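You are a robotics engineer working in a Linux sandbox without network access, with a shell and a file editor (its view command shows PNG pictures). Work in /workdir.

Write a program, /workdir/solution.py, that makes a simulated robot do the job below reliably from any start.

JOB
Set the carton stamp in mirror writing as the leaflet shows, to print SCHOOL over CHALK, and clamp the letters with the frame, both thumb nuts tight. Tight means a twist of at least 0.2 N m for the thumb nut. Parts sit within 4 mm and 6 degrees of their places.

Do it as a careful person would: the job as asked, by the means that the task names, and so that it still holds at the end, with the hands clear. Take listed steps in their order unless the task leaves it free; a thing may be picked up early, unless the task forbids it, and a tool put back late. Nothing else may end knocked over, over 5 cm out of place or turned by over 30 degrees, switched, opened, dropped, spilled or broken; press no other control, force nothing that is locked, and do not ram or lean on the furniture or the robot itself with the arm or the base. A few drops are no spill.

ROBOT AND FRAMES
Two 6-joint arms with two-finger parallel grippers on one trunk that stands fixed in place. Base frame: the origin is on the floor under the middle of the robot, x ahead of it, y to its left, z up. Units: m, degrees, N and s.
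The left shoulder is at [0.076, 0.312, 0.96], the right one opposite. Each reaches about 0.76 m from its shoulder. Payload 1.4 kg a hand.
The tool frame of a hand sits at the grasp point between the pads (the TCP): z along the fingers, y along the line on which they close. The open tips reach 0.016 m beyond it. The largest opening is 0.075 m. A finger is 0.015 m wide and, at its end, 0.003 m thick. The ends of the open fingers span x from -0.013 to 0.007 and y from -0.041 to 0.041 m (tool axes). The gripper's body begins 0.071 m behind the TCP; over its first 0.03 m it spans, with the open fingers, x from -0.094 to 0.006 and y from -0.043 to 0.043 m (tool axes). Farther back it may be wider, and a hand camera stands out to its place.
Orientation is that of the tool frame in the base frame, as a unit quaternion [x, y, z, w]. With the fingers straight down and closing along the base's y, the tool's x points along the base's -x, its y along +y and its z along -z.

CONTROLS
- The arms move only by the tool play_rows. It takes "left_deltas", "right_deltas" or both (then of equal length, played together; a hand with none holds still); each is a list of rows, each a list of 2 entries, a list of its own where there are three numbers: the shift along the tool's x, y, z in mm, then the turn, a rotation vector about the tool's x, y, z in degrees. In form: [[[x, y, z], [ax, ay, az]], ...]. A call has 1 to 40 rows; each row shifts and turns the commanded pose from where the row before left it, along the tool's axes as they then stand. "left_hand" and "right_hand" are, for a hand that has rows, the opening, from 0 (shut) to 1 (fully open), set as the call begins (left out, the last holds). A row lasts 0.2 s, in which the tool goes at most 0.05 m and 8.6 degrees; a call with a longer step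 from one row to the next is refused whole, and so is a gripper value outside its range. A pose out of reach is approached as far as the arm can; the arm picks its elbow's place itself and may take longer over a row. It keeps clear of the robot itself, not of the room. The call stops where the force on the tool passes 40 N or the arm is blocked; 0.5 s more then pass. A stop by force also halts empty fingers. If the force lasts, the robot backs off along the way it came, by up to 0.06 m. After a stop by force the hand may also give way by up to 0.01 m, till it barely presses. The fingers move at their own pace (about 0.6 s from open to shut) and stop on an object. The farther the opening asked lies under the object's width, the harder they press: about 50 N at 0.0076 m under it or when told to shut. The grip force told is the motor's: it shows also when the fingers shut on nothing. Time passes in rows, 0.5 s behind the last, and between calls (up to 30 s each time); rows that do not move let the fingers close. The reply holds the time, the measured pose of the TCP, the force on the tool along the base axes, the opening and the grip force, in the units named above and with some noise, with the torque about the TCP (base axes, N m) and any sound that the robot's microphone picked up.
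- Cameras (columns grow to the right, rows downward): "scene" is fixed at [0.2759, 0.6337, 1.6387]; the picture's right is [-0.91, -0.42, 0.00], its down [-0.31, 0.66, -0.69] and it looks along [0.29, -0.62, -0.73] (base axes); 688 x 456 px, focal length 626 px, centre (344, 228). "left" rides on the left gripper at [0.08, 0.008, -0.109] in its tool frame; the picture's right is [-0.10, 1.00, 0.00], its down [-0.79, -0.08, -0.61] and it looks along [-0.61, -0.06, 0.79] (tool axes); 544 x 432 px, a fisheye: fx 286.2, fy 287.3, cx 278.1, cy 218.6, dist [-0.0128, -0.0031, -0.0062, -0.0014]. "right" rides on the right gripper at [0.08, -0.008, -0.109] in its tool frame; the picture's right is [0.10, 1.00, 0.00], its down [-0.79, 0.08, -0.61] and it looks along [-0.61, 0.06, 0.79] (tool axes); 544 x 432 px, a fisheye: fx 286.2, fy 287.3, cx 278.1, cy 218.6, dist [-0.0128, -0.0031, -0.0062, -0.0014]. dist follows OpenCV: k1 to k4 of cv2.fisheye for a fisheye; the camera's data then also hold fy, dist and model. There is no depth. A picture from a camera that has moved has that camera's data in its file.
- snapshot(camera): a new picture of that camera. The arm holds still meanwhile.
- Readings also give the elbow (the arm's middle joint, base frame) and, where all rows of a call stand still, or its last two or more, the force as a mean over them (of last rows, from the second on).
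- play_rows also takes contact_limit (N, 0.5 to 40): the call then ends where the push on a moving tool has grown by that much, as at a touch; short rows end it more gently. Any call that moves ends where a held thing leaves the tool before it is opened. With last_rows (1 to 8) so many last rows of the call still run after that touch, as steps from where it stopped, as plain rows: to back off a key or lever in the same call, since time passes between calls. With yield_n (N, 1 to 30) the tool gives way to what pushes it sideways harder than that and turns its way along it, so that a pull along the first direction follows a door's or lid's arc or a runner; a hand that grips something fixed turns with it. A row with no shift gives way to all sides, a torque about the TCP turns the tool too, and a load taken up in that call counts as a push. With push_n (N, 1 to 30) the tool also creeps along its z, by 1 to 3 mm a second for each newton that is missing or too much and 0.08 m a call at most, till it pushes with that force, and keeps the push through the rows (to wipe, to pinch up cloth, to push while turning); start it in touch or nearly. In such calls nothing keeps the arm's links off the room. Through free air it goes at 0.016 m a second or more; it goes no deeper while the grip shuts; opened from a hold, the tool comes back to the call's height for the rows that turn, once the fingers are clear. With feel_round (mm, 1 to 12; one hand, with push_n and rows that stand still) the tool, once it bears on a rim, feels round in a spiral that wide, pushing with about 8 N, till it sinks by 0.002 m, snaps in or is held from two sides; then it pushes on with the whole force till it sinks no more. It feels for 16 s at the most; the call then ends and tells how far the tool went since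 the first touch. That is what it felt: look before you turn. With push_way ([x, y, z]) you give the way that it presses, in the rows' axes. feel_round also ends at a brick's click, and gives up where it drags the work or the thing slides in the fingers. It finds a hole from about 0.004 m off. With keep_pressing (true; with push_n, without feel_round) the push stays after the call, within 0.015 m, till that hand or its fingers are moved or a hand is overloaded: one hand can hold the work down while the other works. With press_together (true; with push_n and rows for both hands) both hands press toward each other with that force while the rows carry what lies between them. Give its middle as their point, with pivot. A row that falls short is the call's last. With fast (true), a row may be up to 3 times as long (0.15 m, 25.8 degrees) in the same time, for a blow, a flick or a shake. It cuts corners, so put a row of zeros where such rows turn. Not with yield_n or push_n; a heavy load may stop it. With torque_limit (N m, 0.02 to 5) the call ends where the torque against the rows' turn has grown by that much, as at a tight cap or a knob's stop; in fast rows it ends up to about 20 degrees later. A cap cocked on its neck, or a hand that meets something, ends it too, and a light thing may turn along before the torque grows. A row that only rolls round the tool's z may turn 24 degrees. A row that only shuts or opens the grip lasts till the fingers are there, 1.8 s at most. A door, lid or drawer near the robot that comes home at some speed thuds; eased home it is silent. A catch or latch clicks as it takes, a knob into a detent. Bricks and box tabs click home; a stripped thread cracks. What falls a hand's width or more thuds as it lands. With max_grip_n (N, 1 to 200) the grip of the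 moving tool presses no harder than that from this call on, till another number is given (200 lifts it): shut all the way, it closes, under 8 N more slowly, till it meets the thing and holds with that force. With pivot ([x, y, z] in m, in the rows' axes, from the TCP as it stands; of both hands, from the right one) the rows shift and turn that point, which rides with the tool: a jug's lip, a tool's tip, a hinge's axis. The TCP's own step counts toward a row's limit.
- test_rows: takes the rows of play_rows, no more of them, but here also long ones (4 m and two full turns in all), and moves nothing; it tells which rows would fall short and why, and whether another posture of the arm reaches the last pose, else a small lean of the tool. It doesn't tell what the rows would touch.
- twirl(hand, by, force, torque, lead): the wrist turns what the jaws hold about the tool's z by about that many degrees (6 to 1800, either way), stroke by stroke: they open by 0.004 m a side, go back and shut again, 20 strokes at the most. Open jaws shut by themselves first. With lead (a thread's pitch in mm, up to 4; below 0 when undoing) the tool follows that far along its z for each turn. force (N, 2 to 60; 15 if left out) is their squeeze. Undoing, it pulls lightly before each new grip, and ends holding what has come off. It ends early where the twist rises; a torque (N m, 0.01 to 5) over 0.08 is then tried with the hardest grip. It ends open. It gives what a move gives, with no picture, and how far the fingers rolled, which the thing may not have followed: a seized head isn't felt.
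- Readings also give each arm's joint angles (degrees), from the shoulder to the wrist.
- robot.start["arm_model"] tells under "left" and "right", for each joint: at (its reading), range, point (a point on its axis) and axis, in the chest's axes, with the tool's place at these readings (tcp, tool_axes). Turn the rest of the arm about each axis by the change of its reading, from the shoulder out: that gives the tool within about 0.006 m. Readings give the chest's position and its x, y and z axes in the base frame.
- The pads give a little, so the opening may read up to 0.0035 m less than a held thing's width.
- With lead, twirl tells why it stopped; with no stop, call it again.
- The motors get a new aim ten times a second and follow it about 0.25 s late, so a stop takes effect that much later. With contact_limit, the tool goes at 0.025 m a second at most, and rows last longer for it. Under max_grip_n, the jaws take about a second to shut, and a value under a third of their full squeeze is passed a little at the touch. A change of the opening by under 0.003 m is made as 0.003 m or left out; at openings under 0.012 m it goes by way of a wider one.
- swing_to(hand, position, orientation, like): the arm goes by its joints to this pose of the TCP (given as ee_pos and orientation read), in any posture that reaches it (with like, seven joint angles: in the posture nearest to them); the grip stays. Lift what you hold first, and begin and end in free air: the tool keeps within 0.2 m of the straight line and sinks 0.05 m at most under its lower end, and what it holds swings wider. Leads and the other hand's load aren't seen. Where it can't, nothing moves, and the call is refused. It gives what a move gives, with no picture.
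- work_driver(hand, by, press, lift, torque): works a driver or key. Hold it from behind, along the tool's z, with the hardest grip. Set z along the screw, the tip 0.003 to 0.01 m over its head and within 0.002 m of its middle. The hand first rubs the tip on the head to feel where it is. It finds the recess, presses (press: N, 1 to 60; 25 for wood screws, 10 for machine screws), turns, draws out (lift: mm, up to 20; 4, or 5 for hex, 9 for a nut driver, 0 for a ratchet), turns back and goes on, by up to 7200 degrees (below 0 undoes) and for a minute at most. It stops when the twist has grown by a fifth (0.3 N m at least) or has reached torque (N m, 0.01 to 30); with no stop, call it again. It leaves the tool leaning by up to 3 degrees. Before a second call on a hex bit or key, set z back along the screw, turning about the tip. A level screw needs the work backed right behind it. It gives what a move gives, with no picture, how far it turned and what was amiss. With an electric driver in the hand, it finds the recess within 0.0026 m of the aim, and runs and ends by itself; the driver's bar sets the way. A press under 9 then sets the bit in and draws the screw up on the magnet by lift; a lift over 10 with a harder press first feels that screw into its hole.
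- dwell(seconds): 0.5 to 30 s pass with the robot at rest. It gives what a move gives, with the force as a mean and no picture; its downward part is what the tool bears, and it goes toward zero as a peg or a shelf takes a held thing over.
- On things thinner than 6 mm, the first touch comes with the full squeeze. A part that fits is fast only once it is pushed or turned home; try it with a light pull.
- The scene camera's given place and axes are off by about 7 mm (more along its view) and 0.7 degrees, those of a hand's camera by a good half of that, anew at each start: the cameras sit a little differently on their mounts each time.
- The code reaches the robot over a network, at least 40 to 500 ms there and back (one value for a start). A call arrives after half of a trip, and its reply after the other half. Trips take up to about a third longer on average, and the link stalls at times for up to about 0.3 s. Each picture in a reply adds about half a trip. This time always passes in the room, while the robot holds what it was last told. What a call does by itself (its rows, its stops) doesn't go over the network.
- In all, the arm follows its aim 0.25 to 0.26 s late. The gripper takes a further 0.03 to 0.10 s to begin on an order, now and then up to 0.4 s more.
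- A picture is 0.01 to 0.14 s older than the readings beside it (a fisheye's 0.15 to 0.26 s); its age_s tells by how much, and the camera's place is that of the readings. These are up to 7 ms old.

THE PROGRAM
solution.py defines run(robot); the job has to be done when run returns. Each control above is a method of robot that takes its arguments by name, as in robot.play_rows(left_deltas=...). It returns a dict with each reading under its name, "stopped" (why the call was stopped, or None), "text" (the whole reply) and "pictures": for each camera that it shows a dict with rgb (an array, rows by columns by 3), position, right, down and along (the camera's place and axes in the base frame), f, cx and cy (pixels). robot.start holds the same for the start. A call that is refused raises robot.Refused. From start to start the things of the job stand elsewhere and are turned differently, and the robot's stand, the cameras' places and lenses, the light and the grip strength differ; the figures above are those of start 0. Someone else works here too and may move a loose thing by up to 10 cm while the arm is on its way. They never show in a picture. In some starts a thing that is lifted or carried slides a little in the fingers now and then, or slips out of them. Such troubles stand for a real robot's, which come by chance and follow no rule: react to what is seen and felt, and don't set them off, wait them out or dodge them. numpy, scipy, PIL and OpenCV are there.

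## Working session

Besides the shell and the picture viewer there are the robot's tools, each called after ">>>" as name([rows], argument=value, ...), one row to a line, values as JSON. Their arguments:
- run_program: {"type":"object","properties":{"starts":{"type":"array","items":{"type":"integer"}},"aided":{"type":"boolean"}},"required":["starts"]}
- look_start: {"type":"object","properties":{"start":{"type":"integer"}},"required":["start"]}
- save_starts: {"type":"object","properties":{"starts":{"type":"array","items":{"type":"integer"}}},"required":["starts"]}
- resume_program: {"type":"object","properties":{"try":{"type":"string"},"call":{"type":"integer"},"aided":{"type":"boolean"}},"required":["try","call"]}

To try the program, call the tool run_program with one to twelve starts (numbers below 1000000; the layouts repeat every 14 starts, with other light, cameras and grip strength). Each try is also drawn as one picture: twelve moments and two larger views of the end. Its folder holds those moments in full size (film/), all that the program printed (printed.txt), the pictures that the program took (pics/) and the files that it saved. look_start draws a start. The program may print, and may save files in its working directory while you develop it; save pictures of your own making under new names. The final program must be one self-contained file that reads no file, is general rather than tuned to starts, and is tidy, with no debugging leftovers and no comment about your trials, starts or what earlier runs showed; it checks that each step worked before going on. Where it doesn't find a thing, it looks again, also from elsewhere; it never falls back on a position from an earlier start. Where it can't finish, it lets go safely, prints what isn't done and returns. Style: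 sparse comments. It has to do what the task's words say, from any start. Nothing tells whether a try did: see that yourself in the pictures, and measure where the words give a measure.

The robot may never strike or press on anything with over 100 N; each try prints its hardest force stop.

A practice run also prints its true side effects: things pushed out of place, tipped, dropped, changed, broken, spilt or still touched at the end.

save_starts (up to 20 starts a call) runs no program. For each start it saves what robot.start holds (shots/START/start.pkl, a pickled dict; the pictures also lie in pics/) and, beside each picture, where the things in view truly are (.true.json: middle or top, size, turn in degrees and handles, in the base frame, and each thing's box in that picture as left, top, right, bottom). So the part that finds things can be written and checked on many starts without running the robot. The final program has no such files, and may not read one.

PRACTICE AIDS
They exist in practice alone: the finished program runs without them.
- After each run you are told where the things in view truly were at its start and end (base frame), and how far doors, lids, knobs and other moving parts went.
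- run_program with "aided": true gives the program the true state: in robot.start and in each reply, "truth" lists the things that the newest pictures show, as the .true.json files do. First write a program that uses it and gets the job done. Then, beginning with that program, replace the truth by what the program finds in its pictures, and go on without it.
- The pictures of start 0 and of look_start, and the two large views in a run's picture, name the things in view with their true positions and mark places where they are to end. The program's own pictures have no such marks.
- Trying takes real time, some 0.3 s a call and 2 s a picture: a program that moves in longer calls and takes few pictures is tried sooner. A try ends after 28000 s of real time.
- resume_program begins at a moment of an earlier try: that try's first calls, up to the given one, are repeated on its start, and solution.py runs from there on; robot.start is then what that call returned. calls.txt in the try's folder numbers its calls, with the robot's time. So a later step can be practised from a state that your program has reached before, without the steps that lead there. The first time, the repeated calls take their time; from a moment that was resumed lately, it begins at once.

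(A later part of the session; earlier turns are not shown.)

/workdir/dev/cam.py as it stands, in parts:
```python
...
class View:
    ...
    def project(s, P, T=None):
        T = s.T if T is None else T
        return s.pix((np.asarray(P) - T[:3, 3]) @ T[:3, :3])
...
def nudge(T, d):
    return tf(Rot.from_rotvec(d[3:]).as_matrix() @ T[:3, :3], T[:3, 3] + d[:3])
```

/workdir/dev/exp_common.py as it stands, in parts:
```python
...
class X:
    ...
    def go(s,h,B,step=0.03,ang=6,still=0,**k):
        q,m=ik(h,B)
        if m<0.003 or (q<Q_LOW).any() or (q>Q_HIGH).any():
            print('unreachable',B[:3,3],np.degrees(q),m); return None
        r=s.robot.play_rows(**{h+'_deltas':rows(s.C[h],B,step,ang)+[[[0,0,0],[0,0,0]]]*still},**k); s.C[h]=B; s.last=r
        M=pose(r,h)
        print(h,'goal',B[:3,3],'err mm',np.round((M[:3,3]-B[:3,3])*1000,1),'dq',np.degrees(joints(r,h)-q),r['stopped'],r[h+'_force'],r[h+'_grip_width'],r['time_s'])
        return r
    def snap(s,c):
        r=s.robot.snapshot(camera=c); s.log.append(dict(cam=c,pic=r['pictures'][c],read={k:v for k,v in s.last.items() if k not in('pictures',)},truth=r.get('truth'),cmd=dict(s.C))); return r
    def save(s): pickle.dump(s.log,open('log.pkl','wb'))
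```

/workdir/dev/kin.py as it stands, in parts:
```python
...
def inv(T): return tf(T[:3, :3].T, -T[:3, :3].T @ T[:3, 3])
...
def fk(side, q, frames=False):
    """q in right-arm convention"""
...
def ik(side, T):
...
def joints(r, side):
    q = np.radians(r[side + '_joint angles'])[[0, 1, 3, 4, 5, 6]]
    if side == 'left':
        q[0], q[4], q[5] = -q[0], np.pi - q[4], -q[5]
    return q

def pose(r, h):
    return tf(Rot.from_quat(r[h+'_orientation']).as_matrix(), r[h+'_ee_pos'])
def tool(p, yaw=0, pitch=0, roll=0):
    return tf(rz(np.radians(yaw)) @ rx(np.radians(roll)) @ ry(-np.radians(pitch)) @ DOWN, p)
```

```bash
cd /workdir/dev; cat > edge.py <<'E'
from cam import *
def sample(img, uv):
    sh=uv.shape[:-1]
    m=uv.reshape(-1,uv.shape[-2],2).astype(np.float32)
    return cv2.remap(img,m,None,cv2.INTER_CUBIC,borderMode=cv2.BORDER_REPLICATE).reshape(*sh,*img.shape[2:])
def outline(poly,z,step,z0=None,trim=2.5,flip=False):
    """points, tangents, outward normals (mm)"""
    poly=np.array(poly,float);P=[];N=[]
    for a,b in zip(poly,np.roll(poly,-1,0)):
        L=np.linalg.norm(b-a);t=(b-a)/L
        yield a,b,np.array([t[1],-t[0]])*(-1 if flip else 1)
def rect(x0,x1,y0,y1): return [(x0,y0),(x1,y0),(x1,y1),(x0,y1)]
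def model(g,counts=None):
    g=type('G',(),g); E=[]
    def add(poly,z,zb,kind,n,flip=False,off=(0,0),skip=(),trim=0.08):
        for i,(a,b,nr) in enumerate(outline(poly,z,0,flip=flip)):
            if i in skip: continue
            k=n[i%len(n)]
            for s in np.linspace(trim,1-trim,k):
                p=a+(b-a)*s+off
                E.append((*p,z,zb,*nr,kind))
    o=(g.hx,g.hy)
    add(rect(-g.Lx,g.Lx,-g.Ly,g.Ly),g.zr,g.zr,0,(16,22),off=o,trim=0.04)
    add(rect(g.x1,g.x2,-g.ly,g.ly),g.zr,g.zr,0,(6,20),True,o)
    add(rect(-g.x2,-g.x1,-g.ly,g.ly),g.zr,g.zr,0,(6,20),True,o)
    for s in (-1,1): add(rect(-g.ph,g.ph,s*g.ys-g.ph,s*g.ys+g.ph),g.zp,g.zp,0,(5,),off=o,trim=0.15)
    add(rect(-160,160,-350,350),751,740,1,(24,50),off=(100,0),trim=0.02)
    add(rect(g.f1,g.f2,-g.fl,g.fl),775,767,2,(5,16),True,trim=0.15)
    add(rect(-g.f2,-g.f1,-g.fl,g.fl),775,767,2,(5,16),True,trim=0.15)
    add([(-52,-g.fL),(-g.fe,-g.fL),(-g.fe,-118),(g.fe,-118),(g.fe,-g.fL),(52,-g.fL),(52,g.fL),(g.fe,g.fL),(g.fe,118),(-g.fe,118),(-g.fe,g.fL),(-52,g.fL)],775,767,2,(4,4,4,4,4,16),trim=0.25)
    return np.array(E)
def grip_mask(v):
    g=cv2.GaussianBlur(v.rgb.astype(np.float32),(0,0),1.5)
    m=np.zeros(v.rgb.shape[:2],np.uint8)
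    yy,xx=np.mgrid[:m.shape[0],:m.shape[1]]
    m[np.hypot(xx-v.c[0],yy-v.c[1])>285]=1
    m[yy>300]=1
    for s in (-1,1):
        cv2.fillPoly(m,[np.int32([(281+s*60,172),(281+s*85,172),(281+s*190,290),(281+s*190,330),(281+s*60,330)])],1)
    return m
def points(E,org,T):
    P=E[:,:3].copy(); P[:,:2]+=org; N=np.c_[E[:,4:6],np.zeros(len(E))]
    facing=((T[:3,3]*1000-P)*N).sum(1)>0
    P[facing,2]=E[facing,3]
    return P/1000,N,facing
def search(v,E,org,T,R):
    P,N,facing=points(E,org,T)
    uv=v.project(P,T); t=v.project(P+np.cross(N,(0,0,1))*1e-4,T)-uv; t/=np.linalg.norm(t,axis=1,keepdims=True)
    n=np.c_[t[:,1],-t[:,0]]; o=v.project(P+N*1e-4,T)-uv; n*=np.sign((n*o).sum(1))[:,None]
    s=np.arange(-R-1,R+1.01,0.5)
    prof=sum(sample(v.lin,uv[:,None]+n[:,None]*s[None,:,None]+t[:,None]*k) for k in(-1.5,0,1.5))/3
    f=np.where((E[:,6]==0)[:,None],prof[...,2],np.where((E[:,6]==1)[:,None],prof[...,0]-prof[...,2],-(prof[...,0]+prof[...,1])/2))
    d=f[:,:-2]-f[:,2:]; s=s[1:-1]
    k=np.argmax((d*np.exp(-0.5*(s/(R*0.9))**2))[:,1:-1],1)+1; i=np.arange(len(k))
    a,b,c=d[i,k-1],d[i,k],d[i,k+1]
    off=s[k]+0.25*np.clip((a-c)/(a-2*b+c-1e-6),-2,2)
    q=np.round(uv).astype(int); ok=(q[:,0]>3)&(q[:,1]>3)&(q[:,0]<v.rgb.shape[1]-4)&(q[:,1]<v.rgb.shape[0]-4)
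    ok[ok]&=v.mask[q[ok,1],q[ok,0]]==0
    ok&=(b>6)&(b>=a)&(b>=c)&~(facing&(E[:,6]==1))
    return uv+n*off[:,None],n,ok
def track(v,E,org,T,Rs=(12,8,5,3,2.5)):
    for R in Rs:
        m,n,ok=search(v,E,org,T,R)
        P,_,_=points(E,org,T); P,m,n=P[ok],m[ok],n[ok]
        for it in range(6):
            r=((v.project(P,T)-m)*n).sum(1)
            J=np.array([((v.project(P,nudge(T,d*1e-5))-m)*n).sum(1)-r for d in np.eye(6)]).T/1e-5
            w=1/(1+(r/max(0.5,R*0.4*0.75**it))**2)
            T=nudge(T,-np.linalg.solve((J.T*w)@J+np.eye(6)*100,(J.T*w)@r))
    return T,r,ok
def prep(v):
    v.lin=cv2.GaussianBlur(v.rgb.astype(np.float32),(0,0),0.6); v.mask=grip_mask(v); return v
def draw(v,E,org,T,ok=None,s=2):
    im=cv2.resize(v.rgb[:,:,::-1],None,fx=s,fy=s,interpolation=cv2.INTER_CUBIC)
    for i,u in enumerate(v.project(points(E,org,T)[0],T)):
        cv2.circle(im,tuple(np.int32((u+.5)*s*16-8).tolist()),20,(0,255,0) if ok is None or ok[i] else (0,0,255),-1,cv2.LINE_AA,4)
    return im
E
cat > ba1.py <<'E'
from edge import *
import pickle,sys
from scipy.optimize import least_squares
np.set_printoptions(precision=2,suppress=True,linewidth=150)
G=dict(hx=135.,hy=0,zr=802,Lx=51,Ly=70,x1=9.5,x2=42.5,ly=61.6,ys=102,ph=13,zp=802,f1=12,f2=40,fl=62,fL=74,fe=18)
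run=sys.argv[1]
log=pickle.load(open(f'../runs/{run}/log.pkl','rb'))
org=np.array([t['centre'] for t in log[0]['truth'] if t['name']=='clamp frame'][0][:2])*1000
log=[l for l in log if l['cam']!='scene']
V=[prep(View(l['pic'])) for l in log]
E=model(G)
for v,l in zip(V,log):
    best=None
    for k in range(12):
        rng=np.random.default_rng(k)
        T,r,ok=track(v,E,org,nudge(v.T0,rng.normal(size=6)*[.005,.005,.005,.02,.02,.02]*(k>0)))
        sc=(abs(r)<0.8).sum()
        if best is None or sc>best[0]: best=(sc,T,ok)
    v.T=best[1]; v.ok=best[2]; print(best[0],best[2].sum(),end='; ')
for it in range(2):
    E=model(G); obs=[search(v,E,org,v.T,2.5) for v in V]
    def res(x):
        E=model(dict(zip(G,x[:len(G)]))); out=[]
        for i,(v,(m,n,ok)) in enumerate(zip(V,obs)):
            T=nudge(v.T,x[len(G)+6*i:len(G)+6*i+6]*1e-3)
            out.append(((v.project(points(E,org,v.T)[0],T)-m)*n).sum(1)[ok])
        return np.concatenate(out)
    r=least_squares(res,np.r_[list(G.values()),np.zeros(6*len(V))],loss='cauchy',f_scale=0.4,max_nfev=8)
    G=dict(zip(G,r.x[:len(G)]))
    for i,v in enumerate(V): v.T=nudge(v.T,r.x[len(G)+6*i:len(G)+6*i+6]*1e-3)
    print(np.median(abs(r.fun)),{k:round(float(x),2) for k,x in G.items()})
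for v,l in zip(V,log):
    Tt=pose(l['read'],l['cam']); D=v.T@inv(v.T0)
    print(l['cam'],np.degrees(joints(l['read'],l['cam'])),'cam',(v.T-v.T0)[:3,3]*1000,'rot',Rot.from_matrix(D[:3,:3]).as_rotvec(degrees=True),'tcp',(D@Tt-Tt)[:3,3]*1000)
    l['Ttrue']=v.T
pickle.dump(log,open(f'../tmp/ba_{run}.pkl','wb'))
E=model(G)
cv2.imwrite('../tmp/a.png',np.vstack([np.hstack([draw(V[i],E,org,V[i].T,search(V[i],E,org,V[i].T,2.5)[2]) for i in p]) for p in ((0,5),(11,16))]))
E
python3 ba1.py 005_start2;python3 ba1.py 005_start10
```

```text
269 298; 185 222; 104 134; 191 222; 158 198; 186 220; 132 169; 189 226; 223 267; 191 246; 180 226; 146 178; 174 221; 225 271; 174 205; 220 250; 156 184; 140 167; 181 219; 125 145; 254 271; 0.19882572416877262 {'hx': 135.22, 'hy': 0.06, 'zr': 802.31, 'Lx': 51.24, 'Ly': 69.78, 'x1': 8.86, 'x2': 43.26, 'ly': 61.65, 'ys': 101.94, 'ph': 13.21, 'zp': 802.01, 'f1': 11.94, 'f2': 40.17, 'fl': 61.89, 'fL': 72.23, 'fe': 19.09}
0.15987554373935473 {'hx': 135.28, 'hy': 0.16, 'zr': 802.55, 'Lx': 51.4, 'Ly': 69.7, 'x1': 8.64, 'x2': 43.49, 'ly': 61.64, 'ys': 101.98, 'ph': 13.33, 'zp': 802.07, 'f1': 11.95, 'f2': 40.22, 'fl': 61.95, 'fL': 71.99, 'fe': 19.86}
right [-10.   27.7  75.7  66.8  88.4 -10. ] cam [-3.43 -2.13 -4.09] rot [ 1.57 -0.62 -1.08] tcp [-2.26 -1.39 -2.81]
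right [-8.7 43.7 61.4 54.7 87.5 -8.2] cam [-1.94 -3.98 -4.35] rot [ 1.76 -0.31 -0.67] tcp [-1.45 -3.   -3.52]
right [-8.4 51.4 62.6 50.9 87.7 -8. ] cam [-1.98 -2.39 -4.17] rot [ 1.5  -0.35 -0.91] tcp [-1.33 -1.85 -3.3 ]
right [ 3.5 50.1 62.1 54.3 90.5  3.4] cam [-2.16 -2.04 -4.29] rot [ 1.44 -0.09 -0.91] tcp [-1.88 -1.46 -3.9 ]
right [14.5 49.5 51.9 53.6 95.7 12.9] cam [-1.77 -2.49 -4.41] rot [ 1.37 -0.18 -0.68] tcp [-1.46 -2.36 -3.83]
right [14.5 50.3 61.2 43.6 95.7 13.1] cam [-1.36 -2.96 -4.58] rot [ 1.32 -0.01 -0.73] tcp [-1.24 -2.99 -4.36]
right [15.5 44.3 81.9 17.7 99.1 12.5] cam [-0.34  0.01 -2.24] rot [ 0.63  1.51 -1.18] tcp [-1.3  -2.18 -5.57]
right [ 13.6  47.2  63.4  44.9  83.4 -15. ] cam [-2.29 -1.41 -4.76] rot [ 1.26  0.36 -0.6 ] tcp [-2.02 -1.01 -3.94]
right [  5.   44.3  75.1  42.7  66.3 -50.8] cam [-2.16 -1.79 -6.09] rot [ 1.41  0.65 -0.53] tcp [-1.77 -0.93 -3.99]
right [  3.   54.2  54.3  69.4  60.5 -86.6] cam [-1.72 -2.9  -6.18] rot [ 1.41  0.62 -0.73] tcp [-0.73 -1.46 -3.05]
right [  7.8  54.7  54.6  64.9  55.9 -80.5] cam [-1.72 -4.57 -5.64] rot [ 1.11  0.88 -0.87] tcp [-0.45 -3.61 -3.06]
right [ 11.   52.1  59.2  67.4  80.  -78.8] cam [-2.48 -7.75 -6.89] rot [ 1.5   0.54 -1.29] tcp [-1.13 -5.14 -4.23]
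right [   5.7   47.2   67.9   69.5   80.8 -114.5] cam [-0.77 -5.12 -5.36] rot [ 1.01  0.57 -1.24] tcp [ 0.09 -2.28 -3.36]
right [ 25.5  32.9  90.7  57.   89.5 -64.6] cam [-2.08 -8.26 -6.32] rot [ 1.4   0.74 -1.3 ] tcp [-1.65 -5.4  -4.22]
right [ 28.2  34.6  91.9  48.2  81.6 -61.6] cam [-1.59 -7.31 -5.5 ] rot [ 0.96  0.87 -1.2 ] tcp [-0.95 -5.59 -3.75]
right [ 19.5  34.6  86.2  50.3  85.3 -25.8] cam [-3.11 -2.33 -4.53] rot [ 1.24  0.46 -0.9 ] tcp [-2.67 -1.29 -3.4 ]
right [17.5 38.5 79.1 52.3 92.9 16.5] cam [-2.7  -0.26 -3.05] rot [ 1.19  0.04 -0.83] tcp [-2.62  0.25 -2.92]
right [ 19.4  26.5 108.2  17.6  99.3  17. ] cam [-1.28 -2.13 -3.79] rot [ 1.26  0.28 -0.63] tcp [-1.47 -2.22 -4.22]
right [ 18.7  39.5  78.6  44.3 108.4  45.5] cam [-0.6   0.31 -2.75] rot [ 1.13  0.03 -0.63] tcp [-1.2   0.44 -3.81]
right [  4.   42.7  75.2  44.6 108.6  45.8] cam [-0.5  -0.19 -3.02] rot [ 1.18 -0.54 -0.6 ] tcp [-0.7   0.23 -3.77]
left [27.1  6.2 95.5 78.5 89.4 27. ] cam [12.7  -4.26  3.59] rot [-2.91  2.82  0.48] tcp [ 7.32 -9.27  0.28]
270 283; 164 187; 117 122; 189 196; 183 198; 182 188; 100 113; 186 197; 186 206; 135 182; 163 201; 143 170; 158 182; 216 239; 162 168; 201 221; 147 165; 129 142; 181 193; 81 102; 309 332; 167 216; 118 142; 187 221; 108 137; 180 204; 196 240; 156 210; 153 218; 163 190; 148 192; 204 249; 152 164; 214 227; 140 156; 130 145; 194 211; 90 108; 0.19453160191989516 {'hx': 135.25, 'hy': -0.08, 'zr': 802.14, 'Lx': 51.2, 'Ly': 70.11, 'x1': 9.52, 'x2': 42.91, 'ly': 61.92, 'ys': 101.88, 'ph': 12.96, 'zp': 801.88, 'f1': 11.97, 'f2': 40.23, 'fl': 61.95, 'fL': 72.22, 'fe': 20.38}
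0.17808909691739921 {'hx': 135.28, 'hy': -0.03, 'zr': 802.32, 'Lx': 51.27, 'Ly': 70.04, 'x1': 9.37, 'x2': 43.05, 'ly': 61.86, 'ys': 101.7, 'ph': 12.94, 'zp': 801.92, 'f1': 11.98, 'f2': 40.27, 'fl': 62.18, 'fL': 72.01, 'fe': 19.91}
right [12.7 17.6 89.9 62.9 91.9 12.5] cam [4.18 0.82 0.51] rot [-1.6   3.57 -0.08] tcp [-1.91 -2.06 -5.55]
right [10.8 31.2 82.4 46.6 93.1 10.4] cam [ 5.15 -0.02 -1.8 ] rot [-1.2   3.66  0.35] tcp [ 0.01 -1.02 -8.98]
right [10.6 39.6 83.4 41.3 92.9 10.3] cam [ 5.92 -1.33  0.06] rot [-1.29  3.9   0.64] tcp [-0.13 -2.16 -7.16]
right [22.2 44.4 68.6 52.5 95.4 21.3] cam [ 4.95 -1.62 -1.34] rot [-2.47  3.32 -0.12] tcp [-0.14 -5.64 -7.65]
right [ 32.5  58.   36.2  63.8 102.7  30. ] cam [ 1.11 -6.58 -5.14] rot [-3.11  3.34 -0.63] tcp [ -2.84 -11.61 -12.3 ]
right [ 32.5  57.8  49.2  51.9 102.6  30.3] cam [ 4.33 -4.91 -5.89] rot [-3.26  3.03 -0.46] tcp [  0.64  -9.87 -12.36]
right [ 34.2  49.2  72.6  26.4 109.7  28.7] cam [ 4.19 -1.82 -2.83] rot [-3.51  3.94 -0.59] tcp [  1.15  -5.9  -12.  ]
right [31.4 50.1 57.6 46.5 90.7  1.6] cam [ 3.69 -2.27 -2.96] rot [-3.36  3.01 -0.24] tcp [  0.32  -6.73 -11.87]
right [ 24.6  40.6  82.5  32.7  73.4 -31.4] cam [ 2.74 -2.15 -3.94] rot [-2.95  3.28 -0.09] tcp [ -0.64  -5.43 -12.57]
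right [ 21.8  46.1  69.4  52.   62.5 -65.1] cam [ 2.42 -3.02 -3.73] rot [-2.99  3.54  0.1 ] tcp [-1.4  -6.08 -9.55]
right [ 26.7  49.4  65.1  47.9  59.6 -58.4] cam [ 1.01 -5.19 -5.71] rot [-3.09  2.94 -0.41] tcp [ -0.58  -7.75 -12.13]
right [ 30.   51.8  57.5  64.9  81.  -59.5] cam [ 5.13 -5.34 -1.92] rot [-3.29  3.01 -0.2 ] tcp [  0.4  -10.83  -6.93]
right [ 25.7  44.3  73.1  64.2  80.3 -94.5] cam [ 3.77 -2.94 -4.57] rot [-3.13  2.71  0.07] tcp [-0.82 -8.2  -5.99]
right [ 46.1  42.7  71.7  65.   89.4 -44.3] cam [ 8.61 -6.36 -0.8 ] rot [-3.46  1.9  -0.01] tcp [  4.94 -13.07  -5.17]
right [ 47.9  46.1  72.3  53.5  83.7 -41.7] cam [ 7.51  5.8  -1.13] rot [-4.22  1.67 -0.12] tcp [ 4.86 -1.37 -7.81]
right [39.7 42.5 74.2 54.  88.4 -5.4] cam [ 5.09 -3.38 -0.98] rot [-3.71  2.37  0.06] tcp [ 0.92 -9.73 -8.09]
right [37.  44.9 67.9 58.8 95.5 35.9] cam [ 5.61 -1.79 -2.92] rot [-3.54  2.54  0.07] tcp [ 1.31 -7.65 -7.57]
right [ 41.5  33.7  95.6  28.2 109.1  37.8] cam [ 7.43  5.05 -5.58] rot [-4.08  2.73 -0.62] tcp [  4.59  -0.59 -11.68]
right [ 37.6  48.5  61.8  58.8 112.5  64.9] cam [ 5.75 -4.22 -7.45] rot [-3.44  2.57  0.06] tcp [ 2.79 -8.15 -9.04]
right [ 23.5  43.7  74.5  53.  113.   66.3] cam [ 4.03 -2.62 -5.28] rot [-2.35  3.24 -0.01] tcp [ 0.17 -5.43 -6.9 ]
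left [-18.6  19.2  87.8  63.8  87.  -18.3] cam [ 7.83 -4.31  0.08] rot [-0.03  2.46  4.89] tcp [ 4.03  3.83 -4.04]
left [-15.9  33.2  79.2  48.4  84.9 -14.8] cam [ 8.01 -6.6  -1.14] rot [-0.95  2.49  4.31] tcp [ 4.98  0.49 -5.89]
left [-15.2  41.4  80.4  43.1  86.  -14.6] cam [ 8.67 -7.61 -0.78] rot [-0.36  2.5   4.57] tcp [ 5.23  0.22 -5.33]
left [-26.6  50.   58.8  57.3  83.7 -25.6] cam [ 9.75 -3.66 -1.52] rot [-0.    2.35  4.67] tcp [ 6.57  4.88 -5.82]
left [-37.6  54.1  61.2  32.9  68.5 -31. ] cam [ 9.89 -2.04 -2.86] rot [-1.1   2.29  3.56] tcp [ 8.61  5.25 -7.94]
left [-35.4  58.3  43.1  53.1  87.4  -5.1] cam [ 2.12 -5.91 -2.53] rot [0.26 3.29 4.23] tcp [ 2.85  1.82 -8.59]
left [-29.1  44.5  76.1  34.  104.7  27. ] cam [-5.32 -2.07 -2.05] rot [0.71 4.6  4.14] tcp [-2.25  2.78 -7.96]
left [-26.3  49.1  64.4  51.5 116.3  60.1] cam [-11.1    2.87  -5.48] rot [0.82 4.62 3.89] tcp [-7.13  3.37 -6.92]
left [-30.6  53.9  57.   49.4 119.2  54.4] cam [-8.99  4.71 -3.28] rot [2.03 5.23 4.03] tcp [-4.19  5.99 -7.37]
left [-33.9  59.5  43.7  70.8  98.4  55.5] cam [-7.47  4.78 -2.61] rot [2.31 3.33 5.04] tcp [-4.45  8.16 -6.23]
left [-30.2  49.3  64.2  67.4  99.9  89.8] cam [-10.44   8.96  -5.12] rot [2.69 2.88 4.82] tcp [-8.41  8.68 -6.1 ]
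left [-49.3  50.5  58.6  70.3  90.2  40.8] cam [-4.97  4.7  -3.9 ] rot [2.17 1.81 4.86] tcp [-1.69  8.41 -6.74]
left [-51.   54.1  57.8  60.   96.   38.6] cam [-6.31 -8.49 -3.45] rot [2.91 2.19 4.94] tcp [-1.7  -4.02 -8.14]
left [-43.6  49.6  61.3  59.6  90.4   2. ] cam [-1.03 -4.77 -2.41] rot [1.83 2.46 4.69] tcp [ 0.61  3.5  -7.38]
left [-40.6  52.3  54.6  65.2  83.9 -39.8] cam [ 10.59 -18.17  -2.99] rot [1.95 2.16 5.07] tcp [ 7.25 -6.4  -6.73]
left [-45.2  39.8  85.8  33.4  69.6 -41.4] cam [ 11.24 -13.06  -4.48] rot [0.29 1.97 4.64] tcp [ 9.37 -2.87 -8.69]
left [-41.2  58.7  42.8  69.5  66.6 -69. ] cam [14.72  0.35 -5.13] rot [0.21 0.74 4.11] tcp [ 9.88  8.11 -6.28]
left [-28.1  49.   65.5  58.5  66.1 -71.2] cam [16.05  2.93 -3.56] rot [-0.18  0.79  4.17] tcp [ 9.18  8.95 -4.99]
```

View /workdir/tmp/a.png

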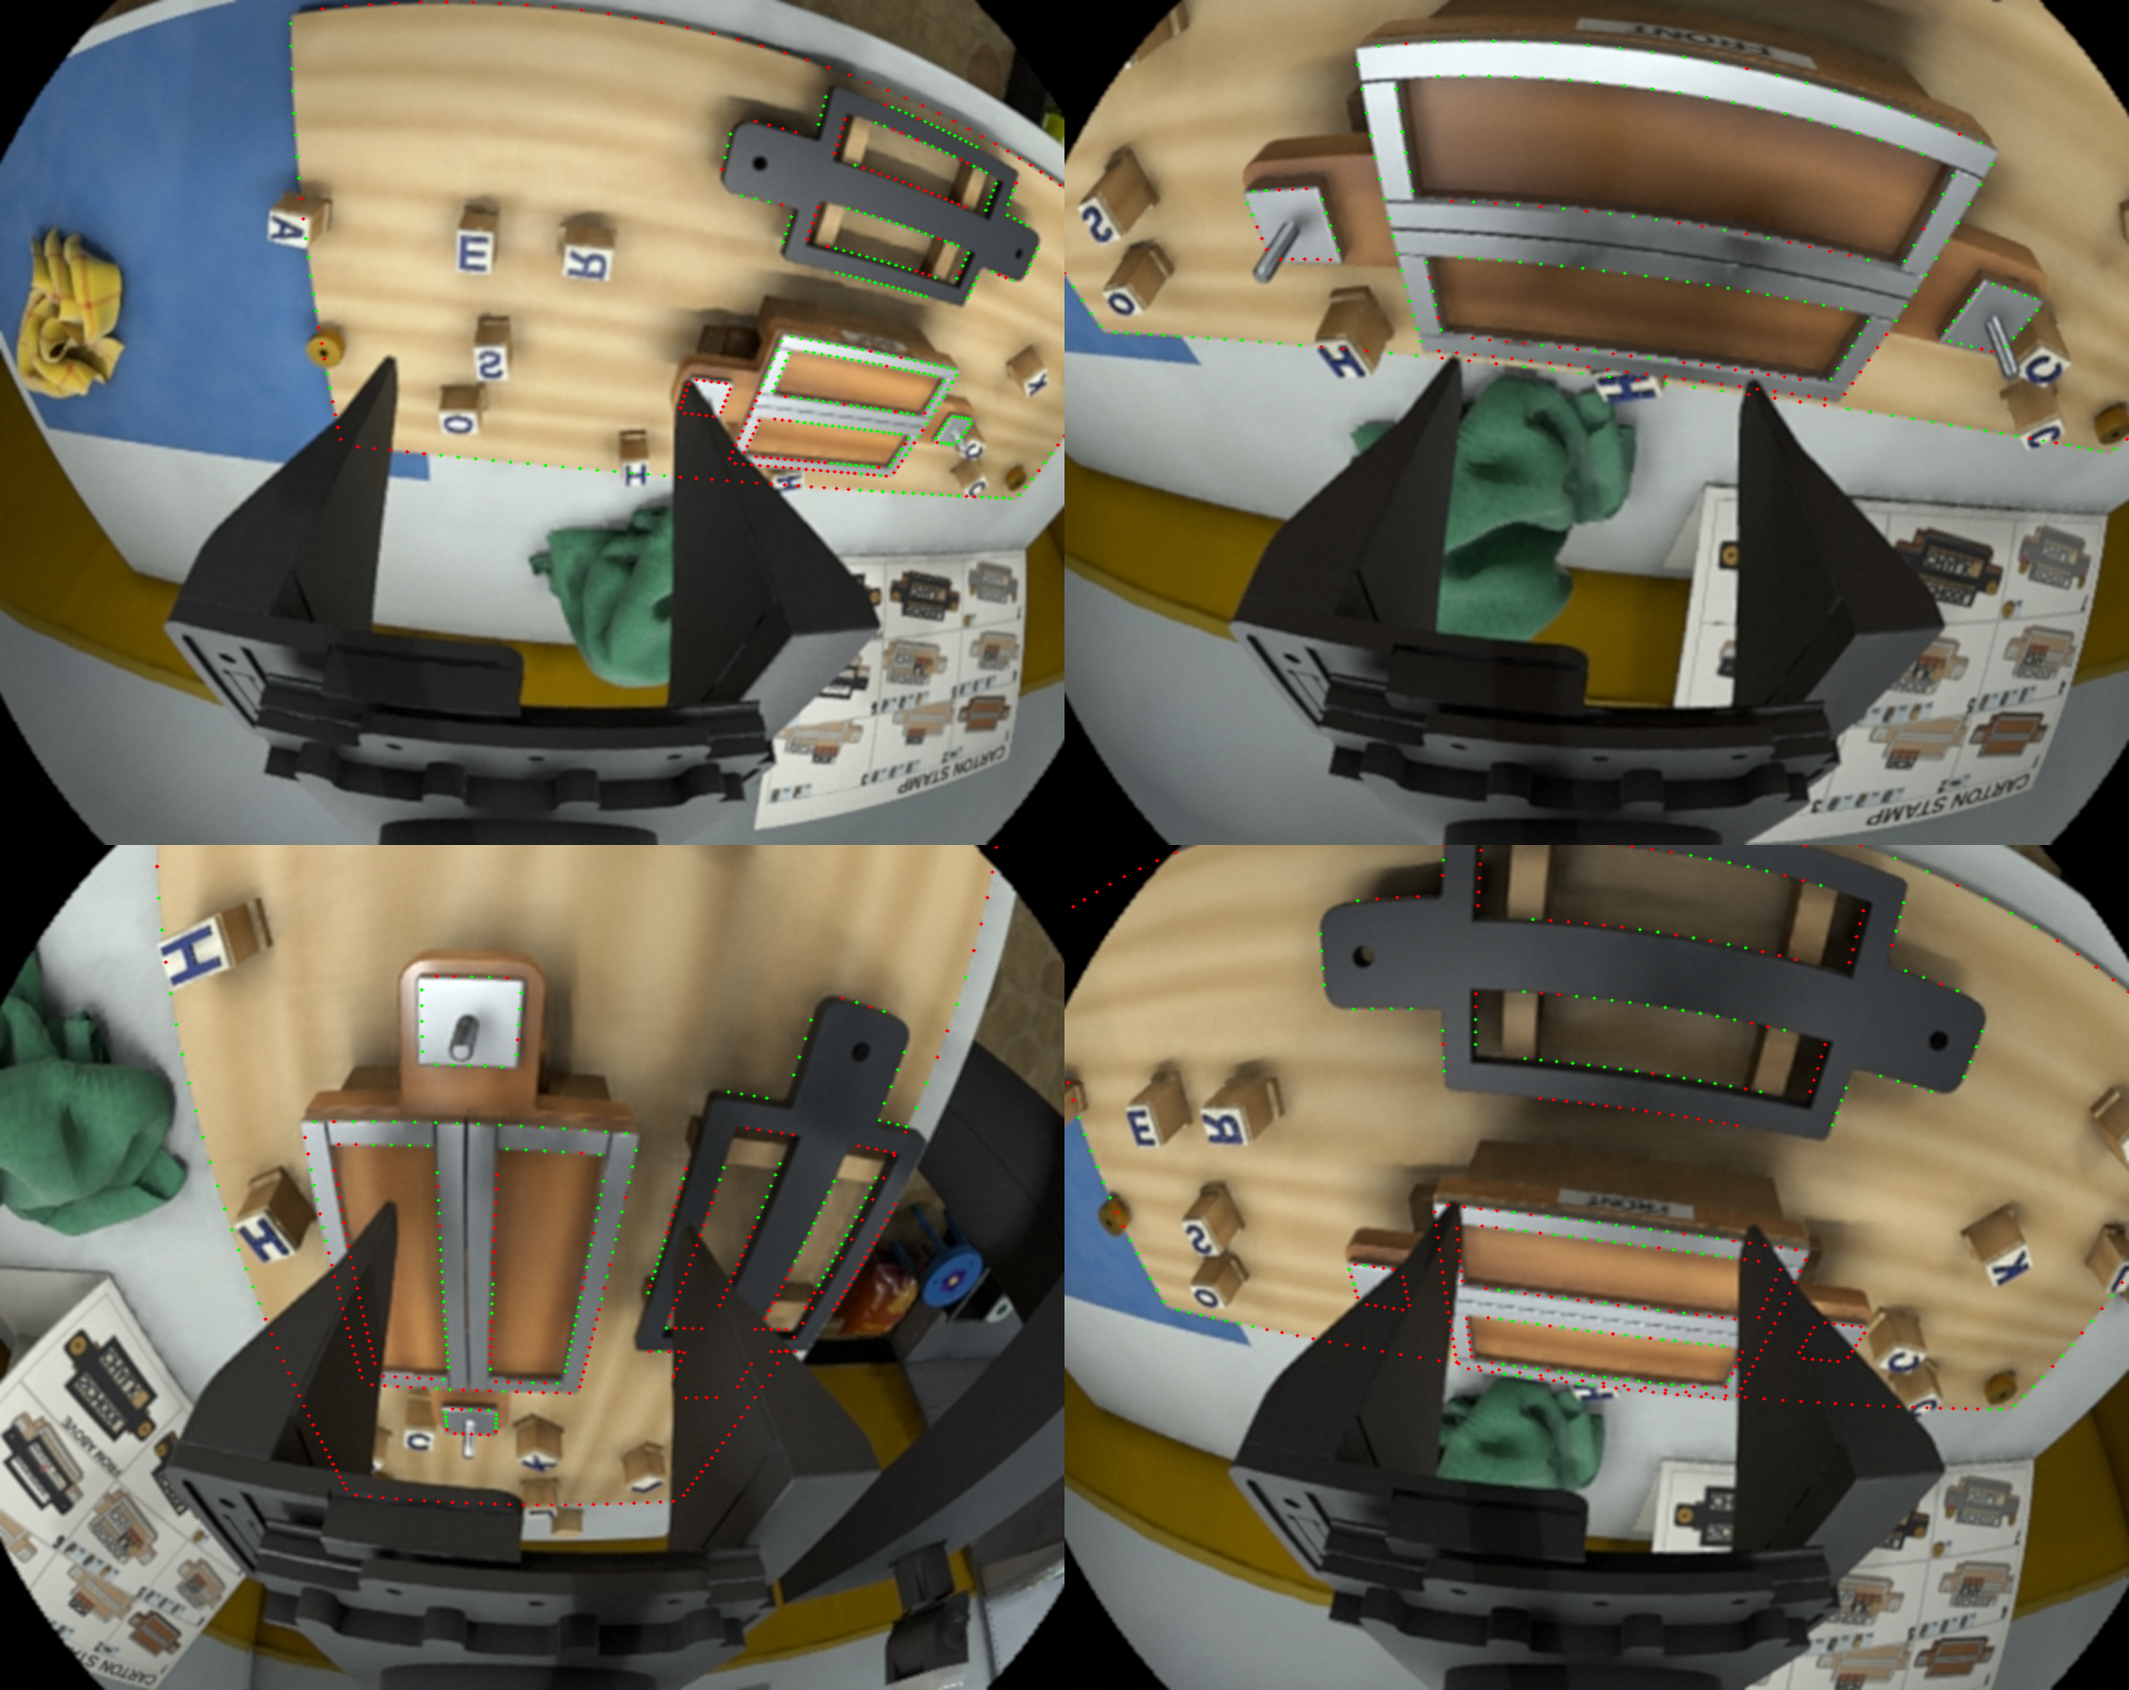

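```bash
cd /workdir/dev; cat > kc.py <<'E'
from cam import *
import pickle,sys
from scipy.optimize import least_squares
np.set_printoptions(precision=2,suppress=True,linewidth=170)
for run,h in [('005_start2','right'),('005_start10','right'),('005_start10','left')]:
    L=[l for l in pickle.load(open(f'../tmp/ba_{run}.pkl','rb')) if l['cam']==h]
    Q=[ik(h,pose(l['read'],h))[0] for l in L]
    X0=inv(pose(L[0]['read'],h))@View(L[0]['pic']).T0
    Q=[ik(h,View(l['pic']).T0@inv(X0))[0] for l in L]
    def pred(x,q):
        T,F=fk(h,q,True)
        g=np.array([np.cross(T[:3,3]*0.5+F[4][:3,3]*.5-f[:3,3],[0,0,-1])@f[:3,a] for f,a in zip(F,(2,1,1,1,0,2))])
        return fk(h,q+x[:6]+g*x[12:18])@nudge(X0,x[6:12])
    def res(x):
        o=[]
        for l,q in zip(L,Q):
            T=pred(x,q); o.append(np.r_[(T-l['Ttrue'])[:3,3]*1000,Rot.from_matrix(T[:3,:3]@l['Ttrue'][:3,:3].T).as_rotvec()*200])
        return np.r_[np.ravel(o),x[:6]/0.05,x[6:9]/0.004,x[9:12]/0.007,x[12:18]/0.1]
    r=least_squares(res,np.zeros(18))
    x=r.x; print(run,h,'off',np.degrees(x[:6]),'he',x[6:9]*1000,np.degrees(x[9:12]),'sag',np.degrees(x[12:]),'rms',r.fun[:-18].reshape(-1,6).std(0))
    X=nudge(X0,x[6:12]); prev=None
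    for l,q in zip(L,Q):
        qt=ik(h,l['Ttrue']@inv(X))[0]; qp=ik(h,pred(x,q)@inv(X))[0]
        print(np.degrees(q),np.degrees(qt-qp),'lag',np.degrees(q-ik(h,l['cmd'][h])[0]))
E
python3 kc.py
```

```text
005_start2 right off [-0.59 -0.66  1.28  0.06 -1.02  0.63] he [ 3.4  -0.23  4.14] [-0.24 -0.26  0.01] sag [-0.    1.3  -4.98  9.08 -0.    0.05] rms [0.49 1.36 0.57 0.7  0.99 0.74]
[-9.97 27.73 75.7  66.82 88.4  -9.95] [-0.27  0.1  -0.22  0.05 -0.29 -0.15] lag [-0.16 -0.67  0.82 -0.04  0.1  -0.28]
[-8.73 43.77 61.34 54.79 87.53 -8.25] [-0.31  0.42 -0.73  0.32 -0.46 -0.26] lag [-0.34  0.04 -0.93  0.59  0.39 -0.36]
[-8.41 51.37 62.59 50.9  87.7  -8.04] [-0.09  0.32 -0.69  0.3  -0.13 -0.03] lag [-0.27 -0.63 -0.37  0.71 -0.2  -0.18]
[ 3.53 50.12 62.02 54.3  90.54  3.34] [-0.05  0.14 -0.2   0.06 -0.08 -0.05] lag [ 0.02  0.67  1.3  -0.56 -0.37 -0.04]
[14.44 49.52 51.85 53.68 95.72 12.93] [-0.02 -0.6   1.15 -0.95  0.06 -0.01] lag [-0.43 -1.11  0.83 -0.42 -0.5  -0.6 ]
[14.51 50.42 61.05 43.77 95.74 13.08] [-0.09 -0.29  0.66 -0.61  0.06 -0.03] lag [-0.36 -1.12  0.28  0.32 -0.49 -0.45]
[15.45 44.28 81.84 17.81 99.12 12.55] [ 0.22  0.91 -1.93  2.35  0.84  0.66] lag [-0.26  0.77 -0.34  0.44 -0.47  0.05]
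[ 13.54  47.22  63.28  44.98  83.38 -15.04] [ 0.23 -0.1   0.25 -0.24  0.22  0.1 ] lag [ 0.19 -0.85  0.87 -0.47  0.34  0.12]
[  5.    44.29  75.07  42.65  66.27 -50.73] [ 0.17  0.08  0.01 -0.04  0.02 -0.03] lag [-0.01  0.65  0.08 -0.38  0.45  0.3 ]
[  3.02  54.23  54.23  69.37  60.43 -86.52] [ 0.1   0.01 -0.11  0.16 -0.14 -0.17] lag [ 0.11 -1.07  1.15 -0.57  0.38  0.12]
[  7.77  54.69  54.52  64.81  55.85 -80.46] [-0.09  0.09 -0.26  0.34  0.13 -0.12] lag [-0.43 -0.51  0.13  0.1   0.44 -0.44]
[ 11.04  52.07  59.11  67.36  79.94 -78.74] [-0.22 -0.22  0.43 -0.27 -0.24 -0.07] lag [-0.32  0.68  0.06 -0.21 -0.26 -0.27]
[   5.63   47.2    67.84   69.47   80.66 -114.5 ] [ 0.23  0.02 -0.18  0.16  0.04  0.22] lag [ 0.27  0.49  0.32 -0.5  -0.26  0.47]
[ 25.53  32.87  90.61  56.97  89.48 -64.58] [-0.25 -0.18  0.34 -0.12 -0.22 -0.19] lag [-0.27  0.46  0.16 -0.16 -0.52 -0.37]
[ 28.18  34.61  91.87  48.12  81.61 -61.59] [-0.19 -0.13  0.2   0.02  0.15 -0.08] lag [-0.19 -0.49 -0.36  0.23  0.4  -0.33]
[ 19.46  34.55  86.24  50.18  85.34 -25.78] [ 0.2   0.04 -0.09  0.13  0.13  0.07] lag [ 0.15 -0.28  0.68 -0.39 -0.35 -0.43]
[17.46 38.49 79.17 52.35 92.96 16.53] [ 0.19 -0.06 -0.01  0.07  0.13  0.  ] lag [ 0.43 -0.66  0.73 -0.48  0.04 -0.26]
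[ 19.3   26.48 108.18  17.65  99.29  17.  ] [-0.15 -0.06  0.14 -0.16 -0.01 -0.09] lag [-0.31  0.87 -0.2   0.18 -0.37 -0.14]
[ 18.65  39.51  78.69  44.31 108.35  45.47] [ 0.18  0.02 -0.09  0.11  0.04  0.03] lag [ 0.14 -0.81  1.18 -0.71 -0.11 -0.24]
[  3.98  42.74  75.12  44.76 108.55  45.86] [ 0.1  -0.21  0.32 -0.4  -0.06 -0.06] lag [ 0.13 -1.12  1.39 -0.59 -0.01 -0.18]
005_start10 right off [-0.4   4.91 -5.81  6.    1.23 -0.48] he [1.65 1.44 5.51] [-0.22  0.4  -0.04] sag [-0.   -2.75 -1.17  9.75  0.84  0.02] rms [1.75 2.48 1.47 1.06 0.97 0.95]
[12.64 17.63 89.8  62.99 91.9  12.48] [ 0.32 -0.87  1.87 -1.44 -0.14  0.41] lag [-0.08  0.18 -0.48  0.49 -0.29 -0.06]
[10.77 31.27 82.28 46.73 93.15 10.47] [ 0.31 -0.3   0.81 -1.02 -0.6  -0.07] lag [ 0.1  -0.4   0.21  0.14 -0.48  0.42]
[10.54 39.65 83.25 41.46 92.89 10.29] [ 0.21 -0.15 -0.13  0.1  -0.59 -0.43] lag [ 0.22 -0.78 -0.35  0.26  0.23  0.32]
[22.18 44.45 68.39 52.66 95.37 21.34] [ 0.04  0.18 -0.56  0.31  0.09  0.04] lag [-0.09 -1.03  0.7  -0.25 -0.26 -0.25]
[ 32.5   58.04  36.01  63.96 102.64  30.  ] [-0.23  2.1  -4.05  2.37 -0.04  0.17] lag [ 0.   -0.46 -0.06  0.   -0.49  0.01]
[ 32.5   57.87  49.05  52.02 102.53  30.27] [-0.18  1.39 -2.43  1.27  0.2  -0.03] lag [ 0.01  0.53 -0.61  0.49 -0.59  0.28]
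[ 34.18  49.25  72.58  26.49 109.68  28.73] [ 0.12  0.43 -1.36  1.88 -0.09  0.36] lag [-0.    0.86 -0.1   0.43 -0.56  0.58]
[31.41 50.26 57.35 46.7  90.66  1.57] [ 0.06  0.91 -1.6   0.76  0.16 -0.1 ] lag [ 0.   -0.81  0.23 -0.11  0.06  0.3 ]
[ 24.61  40.65  82.38  32.87  73.44 -31.41] [ 0.05 -0.4   0.93 -0.56 -0.11 -0.11] lag [ 0.03  1.   -0.29  0.39  0.29  0.21]
[ 21.88  46.12  69.32  52.09  62.61 -65.09] [ 0.02  0.66 -1.45  1.38 -0.13 -0.11] lag [ 0.2  -0.39 -0.13  0.09  0.3   0.25]
[ 26.69  49.53  64.92  48.02  59.69 -58.39] [-0.19  0.06 -0.03  0.05 -0.09  0.1 ] lag [ 0.06 -0.51  0.34  0.06  0.53  0.14]
[ 29.98  51.93  57.18  65.09  81.1  -59.43] [-0.3   1.35 -2.8   1.81 -0.13 -0.02] lag [-0.22 -0.27 -0.46 -0.01 -0.27 -0.01]
[ 25.71  44.34  73.08  64.16  80.37 -94.37] [ 0.18 -0.25  0.13  0.14  0.01  0.37] lag [ 0.16  0.9  -0.12  0.03  0.34  0.15]
[ 46.09  42.83  71.55  65.07  89.47 -44.21] [-0.82 -0.67  1.12 -0.64 -0.27 -0.66] lag [-0.17 -0.59 -0.55  0.6  -0.53 -0.47]
[ 47.91  46.19  72.13  53.63  83.77 -41.67] [ 0.34  2.03 -3.7   1.83  0.25  0.46] lag [-0.1  -0.09 -0.91  0.42  0.45 -0.12]
[39.72 42.65 73.99 54.12 88.43 -5.38] [-0.25 -0.42  0.95 -0.42  0.21 -0.34] lag [ 0.07  1.01 -0.25 -0.04 -0.65 -0.11]
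[36.91 44.9  67.81 58.93 95.44 35.92] [-0.08  0.13 -0.31  0.41  0.44 -0.2 ] lag [ 0.12 -0.58  0.31 -0.05 -0.53 -0.44]
[ 41.41  33.73  95.56  28.34 109.03  37.8 ] [ 0.53  0.68 -0.82  0.73  0.61  0.76] lag [-0.22  0.71 -0.37  0.64 -0.37  0.2 ]
[ 37.54  48.5   61.8   58.91 112.46  64.93] [-0.03  0.44 -0.78  0.52  0.3  -0.19] lag [-0.03 -0.96  0.8  -0.54 -0.53 -0.59]
[ 23.42  43.7   74.45  53.02 112.89  66.37] [ 0.23 -0.38  0.31  0.17  0.07  0.25] lag [-0.03  0.98 -0.76  0.67 -0.26 -0.08]
005_start10 left off [ 0.94  3.05 -3.44  3.62 -0.32 -3.9 ] he [-3.91 -3.59  3.11] [ 0.45  0.27 -0.  ] sag [ 0.   -1.32 -0.26  4.71  4.09  0.1 ] rms [1.26 4.04 1.05 1.39 0.71 0.75]
[-18.56  19.18  87.75  63.77  87.03 -18.2 ] [ 0.57 -1.07  1.74 -0.98  0.09  0.44] lag [ 0.15 -0.79  0.84  0.13  0.22  0.24]
[-15.87  33.19  79.1   48.44  84.92 -14.76] [-0.04 -0.43  0.77 -0.73  0.25  0.16] lag [-0.08 -0.72  0.6   0.16  0.26  0.11]
[-15.17  41.47  80.42  43.12  86.01 -14.55] [-0.19 -0.19  0.02 -0.02 -0.14 -0.05] lag [ 0.11 -0.98  0.35  0.14 -0.08  0.23]
[-26.6   50.08  58.71  57.32  83.71 -25.56] [ 0.3  -0.06 -0.18  0.12  0.05  0.31] lag [-0.   -0.24 -0.33  0.15  0.36  0.24]
[-37.64  54.15  61.09  33.    68.45 -30.97] [ 0.3  -0.45  0.73 -0.62  0.63  0.52] lag [ 0.18 -0.74  0.61  0.05  0.63  0.48]
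[-35.43  58.44  42.81  53.26  87.45  -5.02] [-0.05  1.19 -2.34  1.28  0.01  0.18] lag [-0.33 -0.83  0.93 -0.68 -0.4  -0.39]
[-29.12  44.54  76.01  34.   104.74  27.08] [ 0.15 -0.27  0.53  0.02  0.19  0.23] lag [-0.17  1.04 -0.15 -0.02 -0.2  -0.45]
[-26.29  49.13  64.39  51.51 116.29  60.11] [ 0.09 -0.64  1.41 -1.04  0.78  0.2 ] lag [-0.26 -1.03  1.34 -1.07 -0.41 -0.47]
[-30.66  53.87  57.05  49.32 119.18  54.4 ] [ 0.2   0.77 -1.47  1.3   0.08  0.16] lag [-0.02 -1.09  1.32 -0.35 -0.39  0.27]
[-33.95  59.49  43.72  70.71  98.35  55.57] [ 0.28  1.62 -3.32  2.15 -0.12 -0.01] lag [ 0.15 -0.13 -0.07 -0.23  0.08  0.08]
[-30.22  49.37  64.13  67.42  99.87  89.81] [-0.16 -0.09  0.21  0.01 -0.15 -0.3 ] lag [-0.22  1.36 -1.02  0.58 -0.13 -0.19]
[-49.39  50.5   58.71  70.25  90.25  40.79] [ 0.53 -0.86  1.7  -1.03  0.16  0.5 ] lag [ 0.19 -1.13  1.22 -0.63  0.25  0.37]
[-51.07  54.1   57.82  60.07  96.02  38.69] [-0.66  2.93 -5.24  2.46 -0.54 -0.79] lag [ 0.05 -0.27 -0.46  0.55 -0.23  0.24]
[-43.55  49.69  61.38  59.52  90.46   2.06] [ 0.08 -0.52  1.12 -0.41 -0.3   0.22] lag [-0.23  1.07 -0.65  0.16  0.17  0.4 ]
[-40.63  52.31  54.59  65.19  83.94 -39.74] [-0.97  3.8  -7.22  4.46 -0.83 -1.21] lag [-0.12 -0.7   0.65 -0.22  0.42  0.34]
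[-45.15  39.79  85.75  33.41  69.58 -41.31] [-0.45  0.94 -1.3   0.97 -0.39 -0.75] lag [ 0.3   0.87 -0.18  0.31  0.45  0.03]
[-41.17  58.8   42.76  69.43  66.65 -68.93] [ 0.03 -0.13  0.1  -0.1  -0.14  0.31] lag [-0.03 -0.2  -0.52  0.28  0.22  0.42]
[-28.07  49.05  65.5   58.52  66.13 -71.09] [ 0.13 -0.44  0.5  -0.27  0.2   0.32] lag [-0.18  1.35 -0.85  0.38 -0.04  0.15]
```

```bash
cd /workdir; cat > dev/e3.py <<'E'
def run(robot):
    x=X(robot)
    tr=robot.start['truth']
    F=np.array([t['centre'] for t in tr if t['name']=='clamp frame'][0]); F[2]=0
    H=F+[0.135,0,0]
    h='right'
    x.go(h,tool(H+[-0.1,-0.2,0.95],0,10))
    B=tool(H+[0,-0.02,0.86],90,25)
    x.go(h,B,still=1); q0=ik(h,B)[0]
    for j in range(6):
        print('joint',j)
        for d in [2,2.2,2.4,2.2,2.0,1.6,1.2,0.8,0.4,0,-0.4,-0.8,-0.4,0,0.4,0.8,1.2,0]:
            q=q0.copy(); q[j]+=np.radians(d)*(-1 if j==1 else 1)
            x.go(h,fk(h,q),still=1)
            if j in (0,1,3,4): x.snap(h)
    x.go(h,tool(H+[-0.1,-0.2,0.95],0,10))
    # gripper portraits
    for yaw,o in [(0,1.0),(0,0.3),(90,0.3),(90,1.0),(45,0.3)]:
        x.go('right',tool([0.36,-0.06,0.98],yaw,0),right_hand=o)
        x.go('left',tool([0.34,0.09,0.96],-90,25),left_hand=1.0,still=2)
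        x.snap('left'); x.snap('scene')
    x.save()
E
cat dev/kin.py dev/exp_common.py dev/e3.py > solution.py
```

```text
(no output)
```

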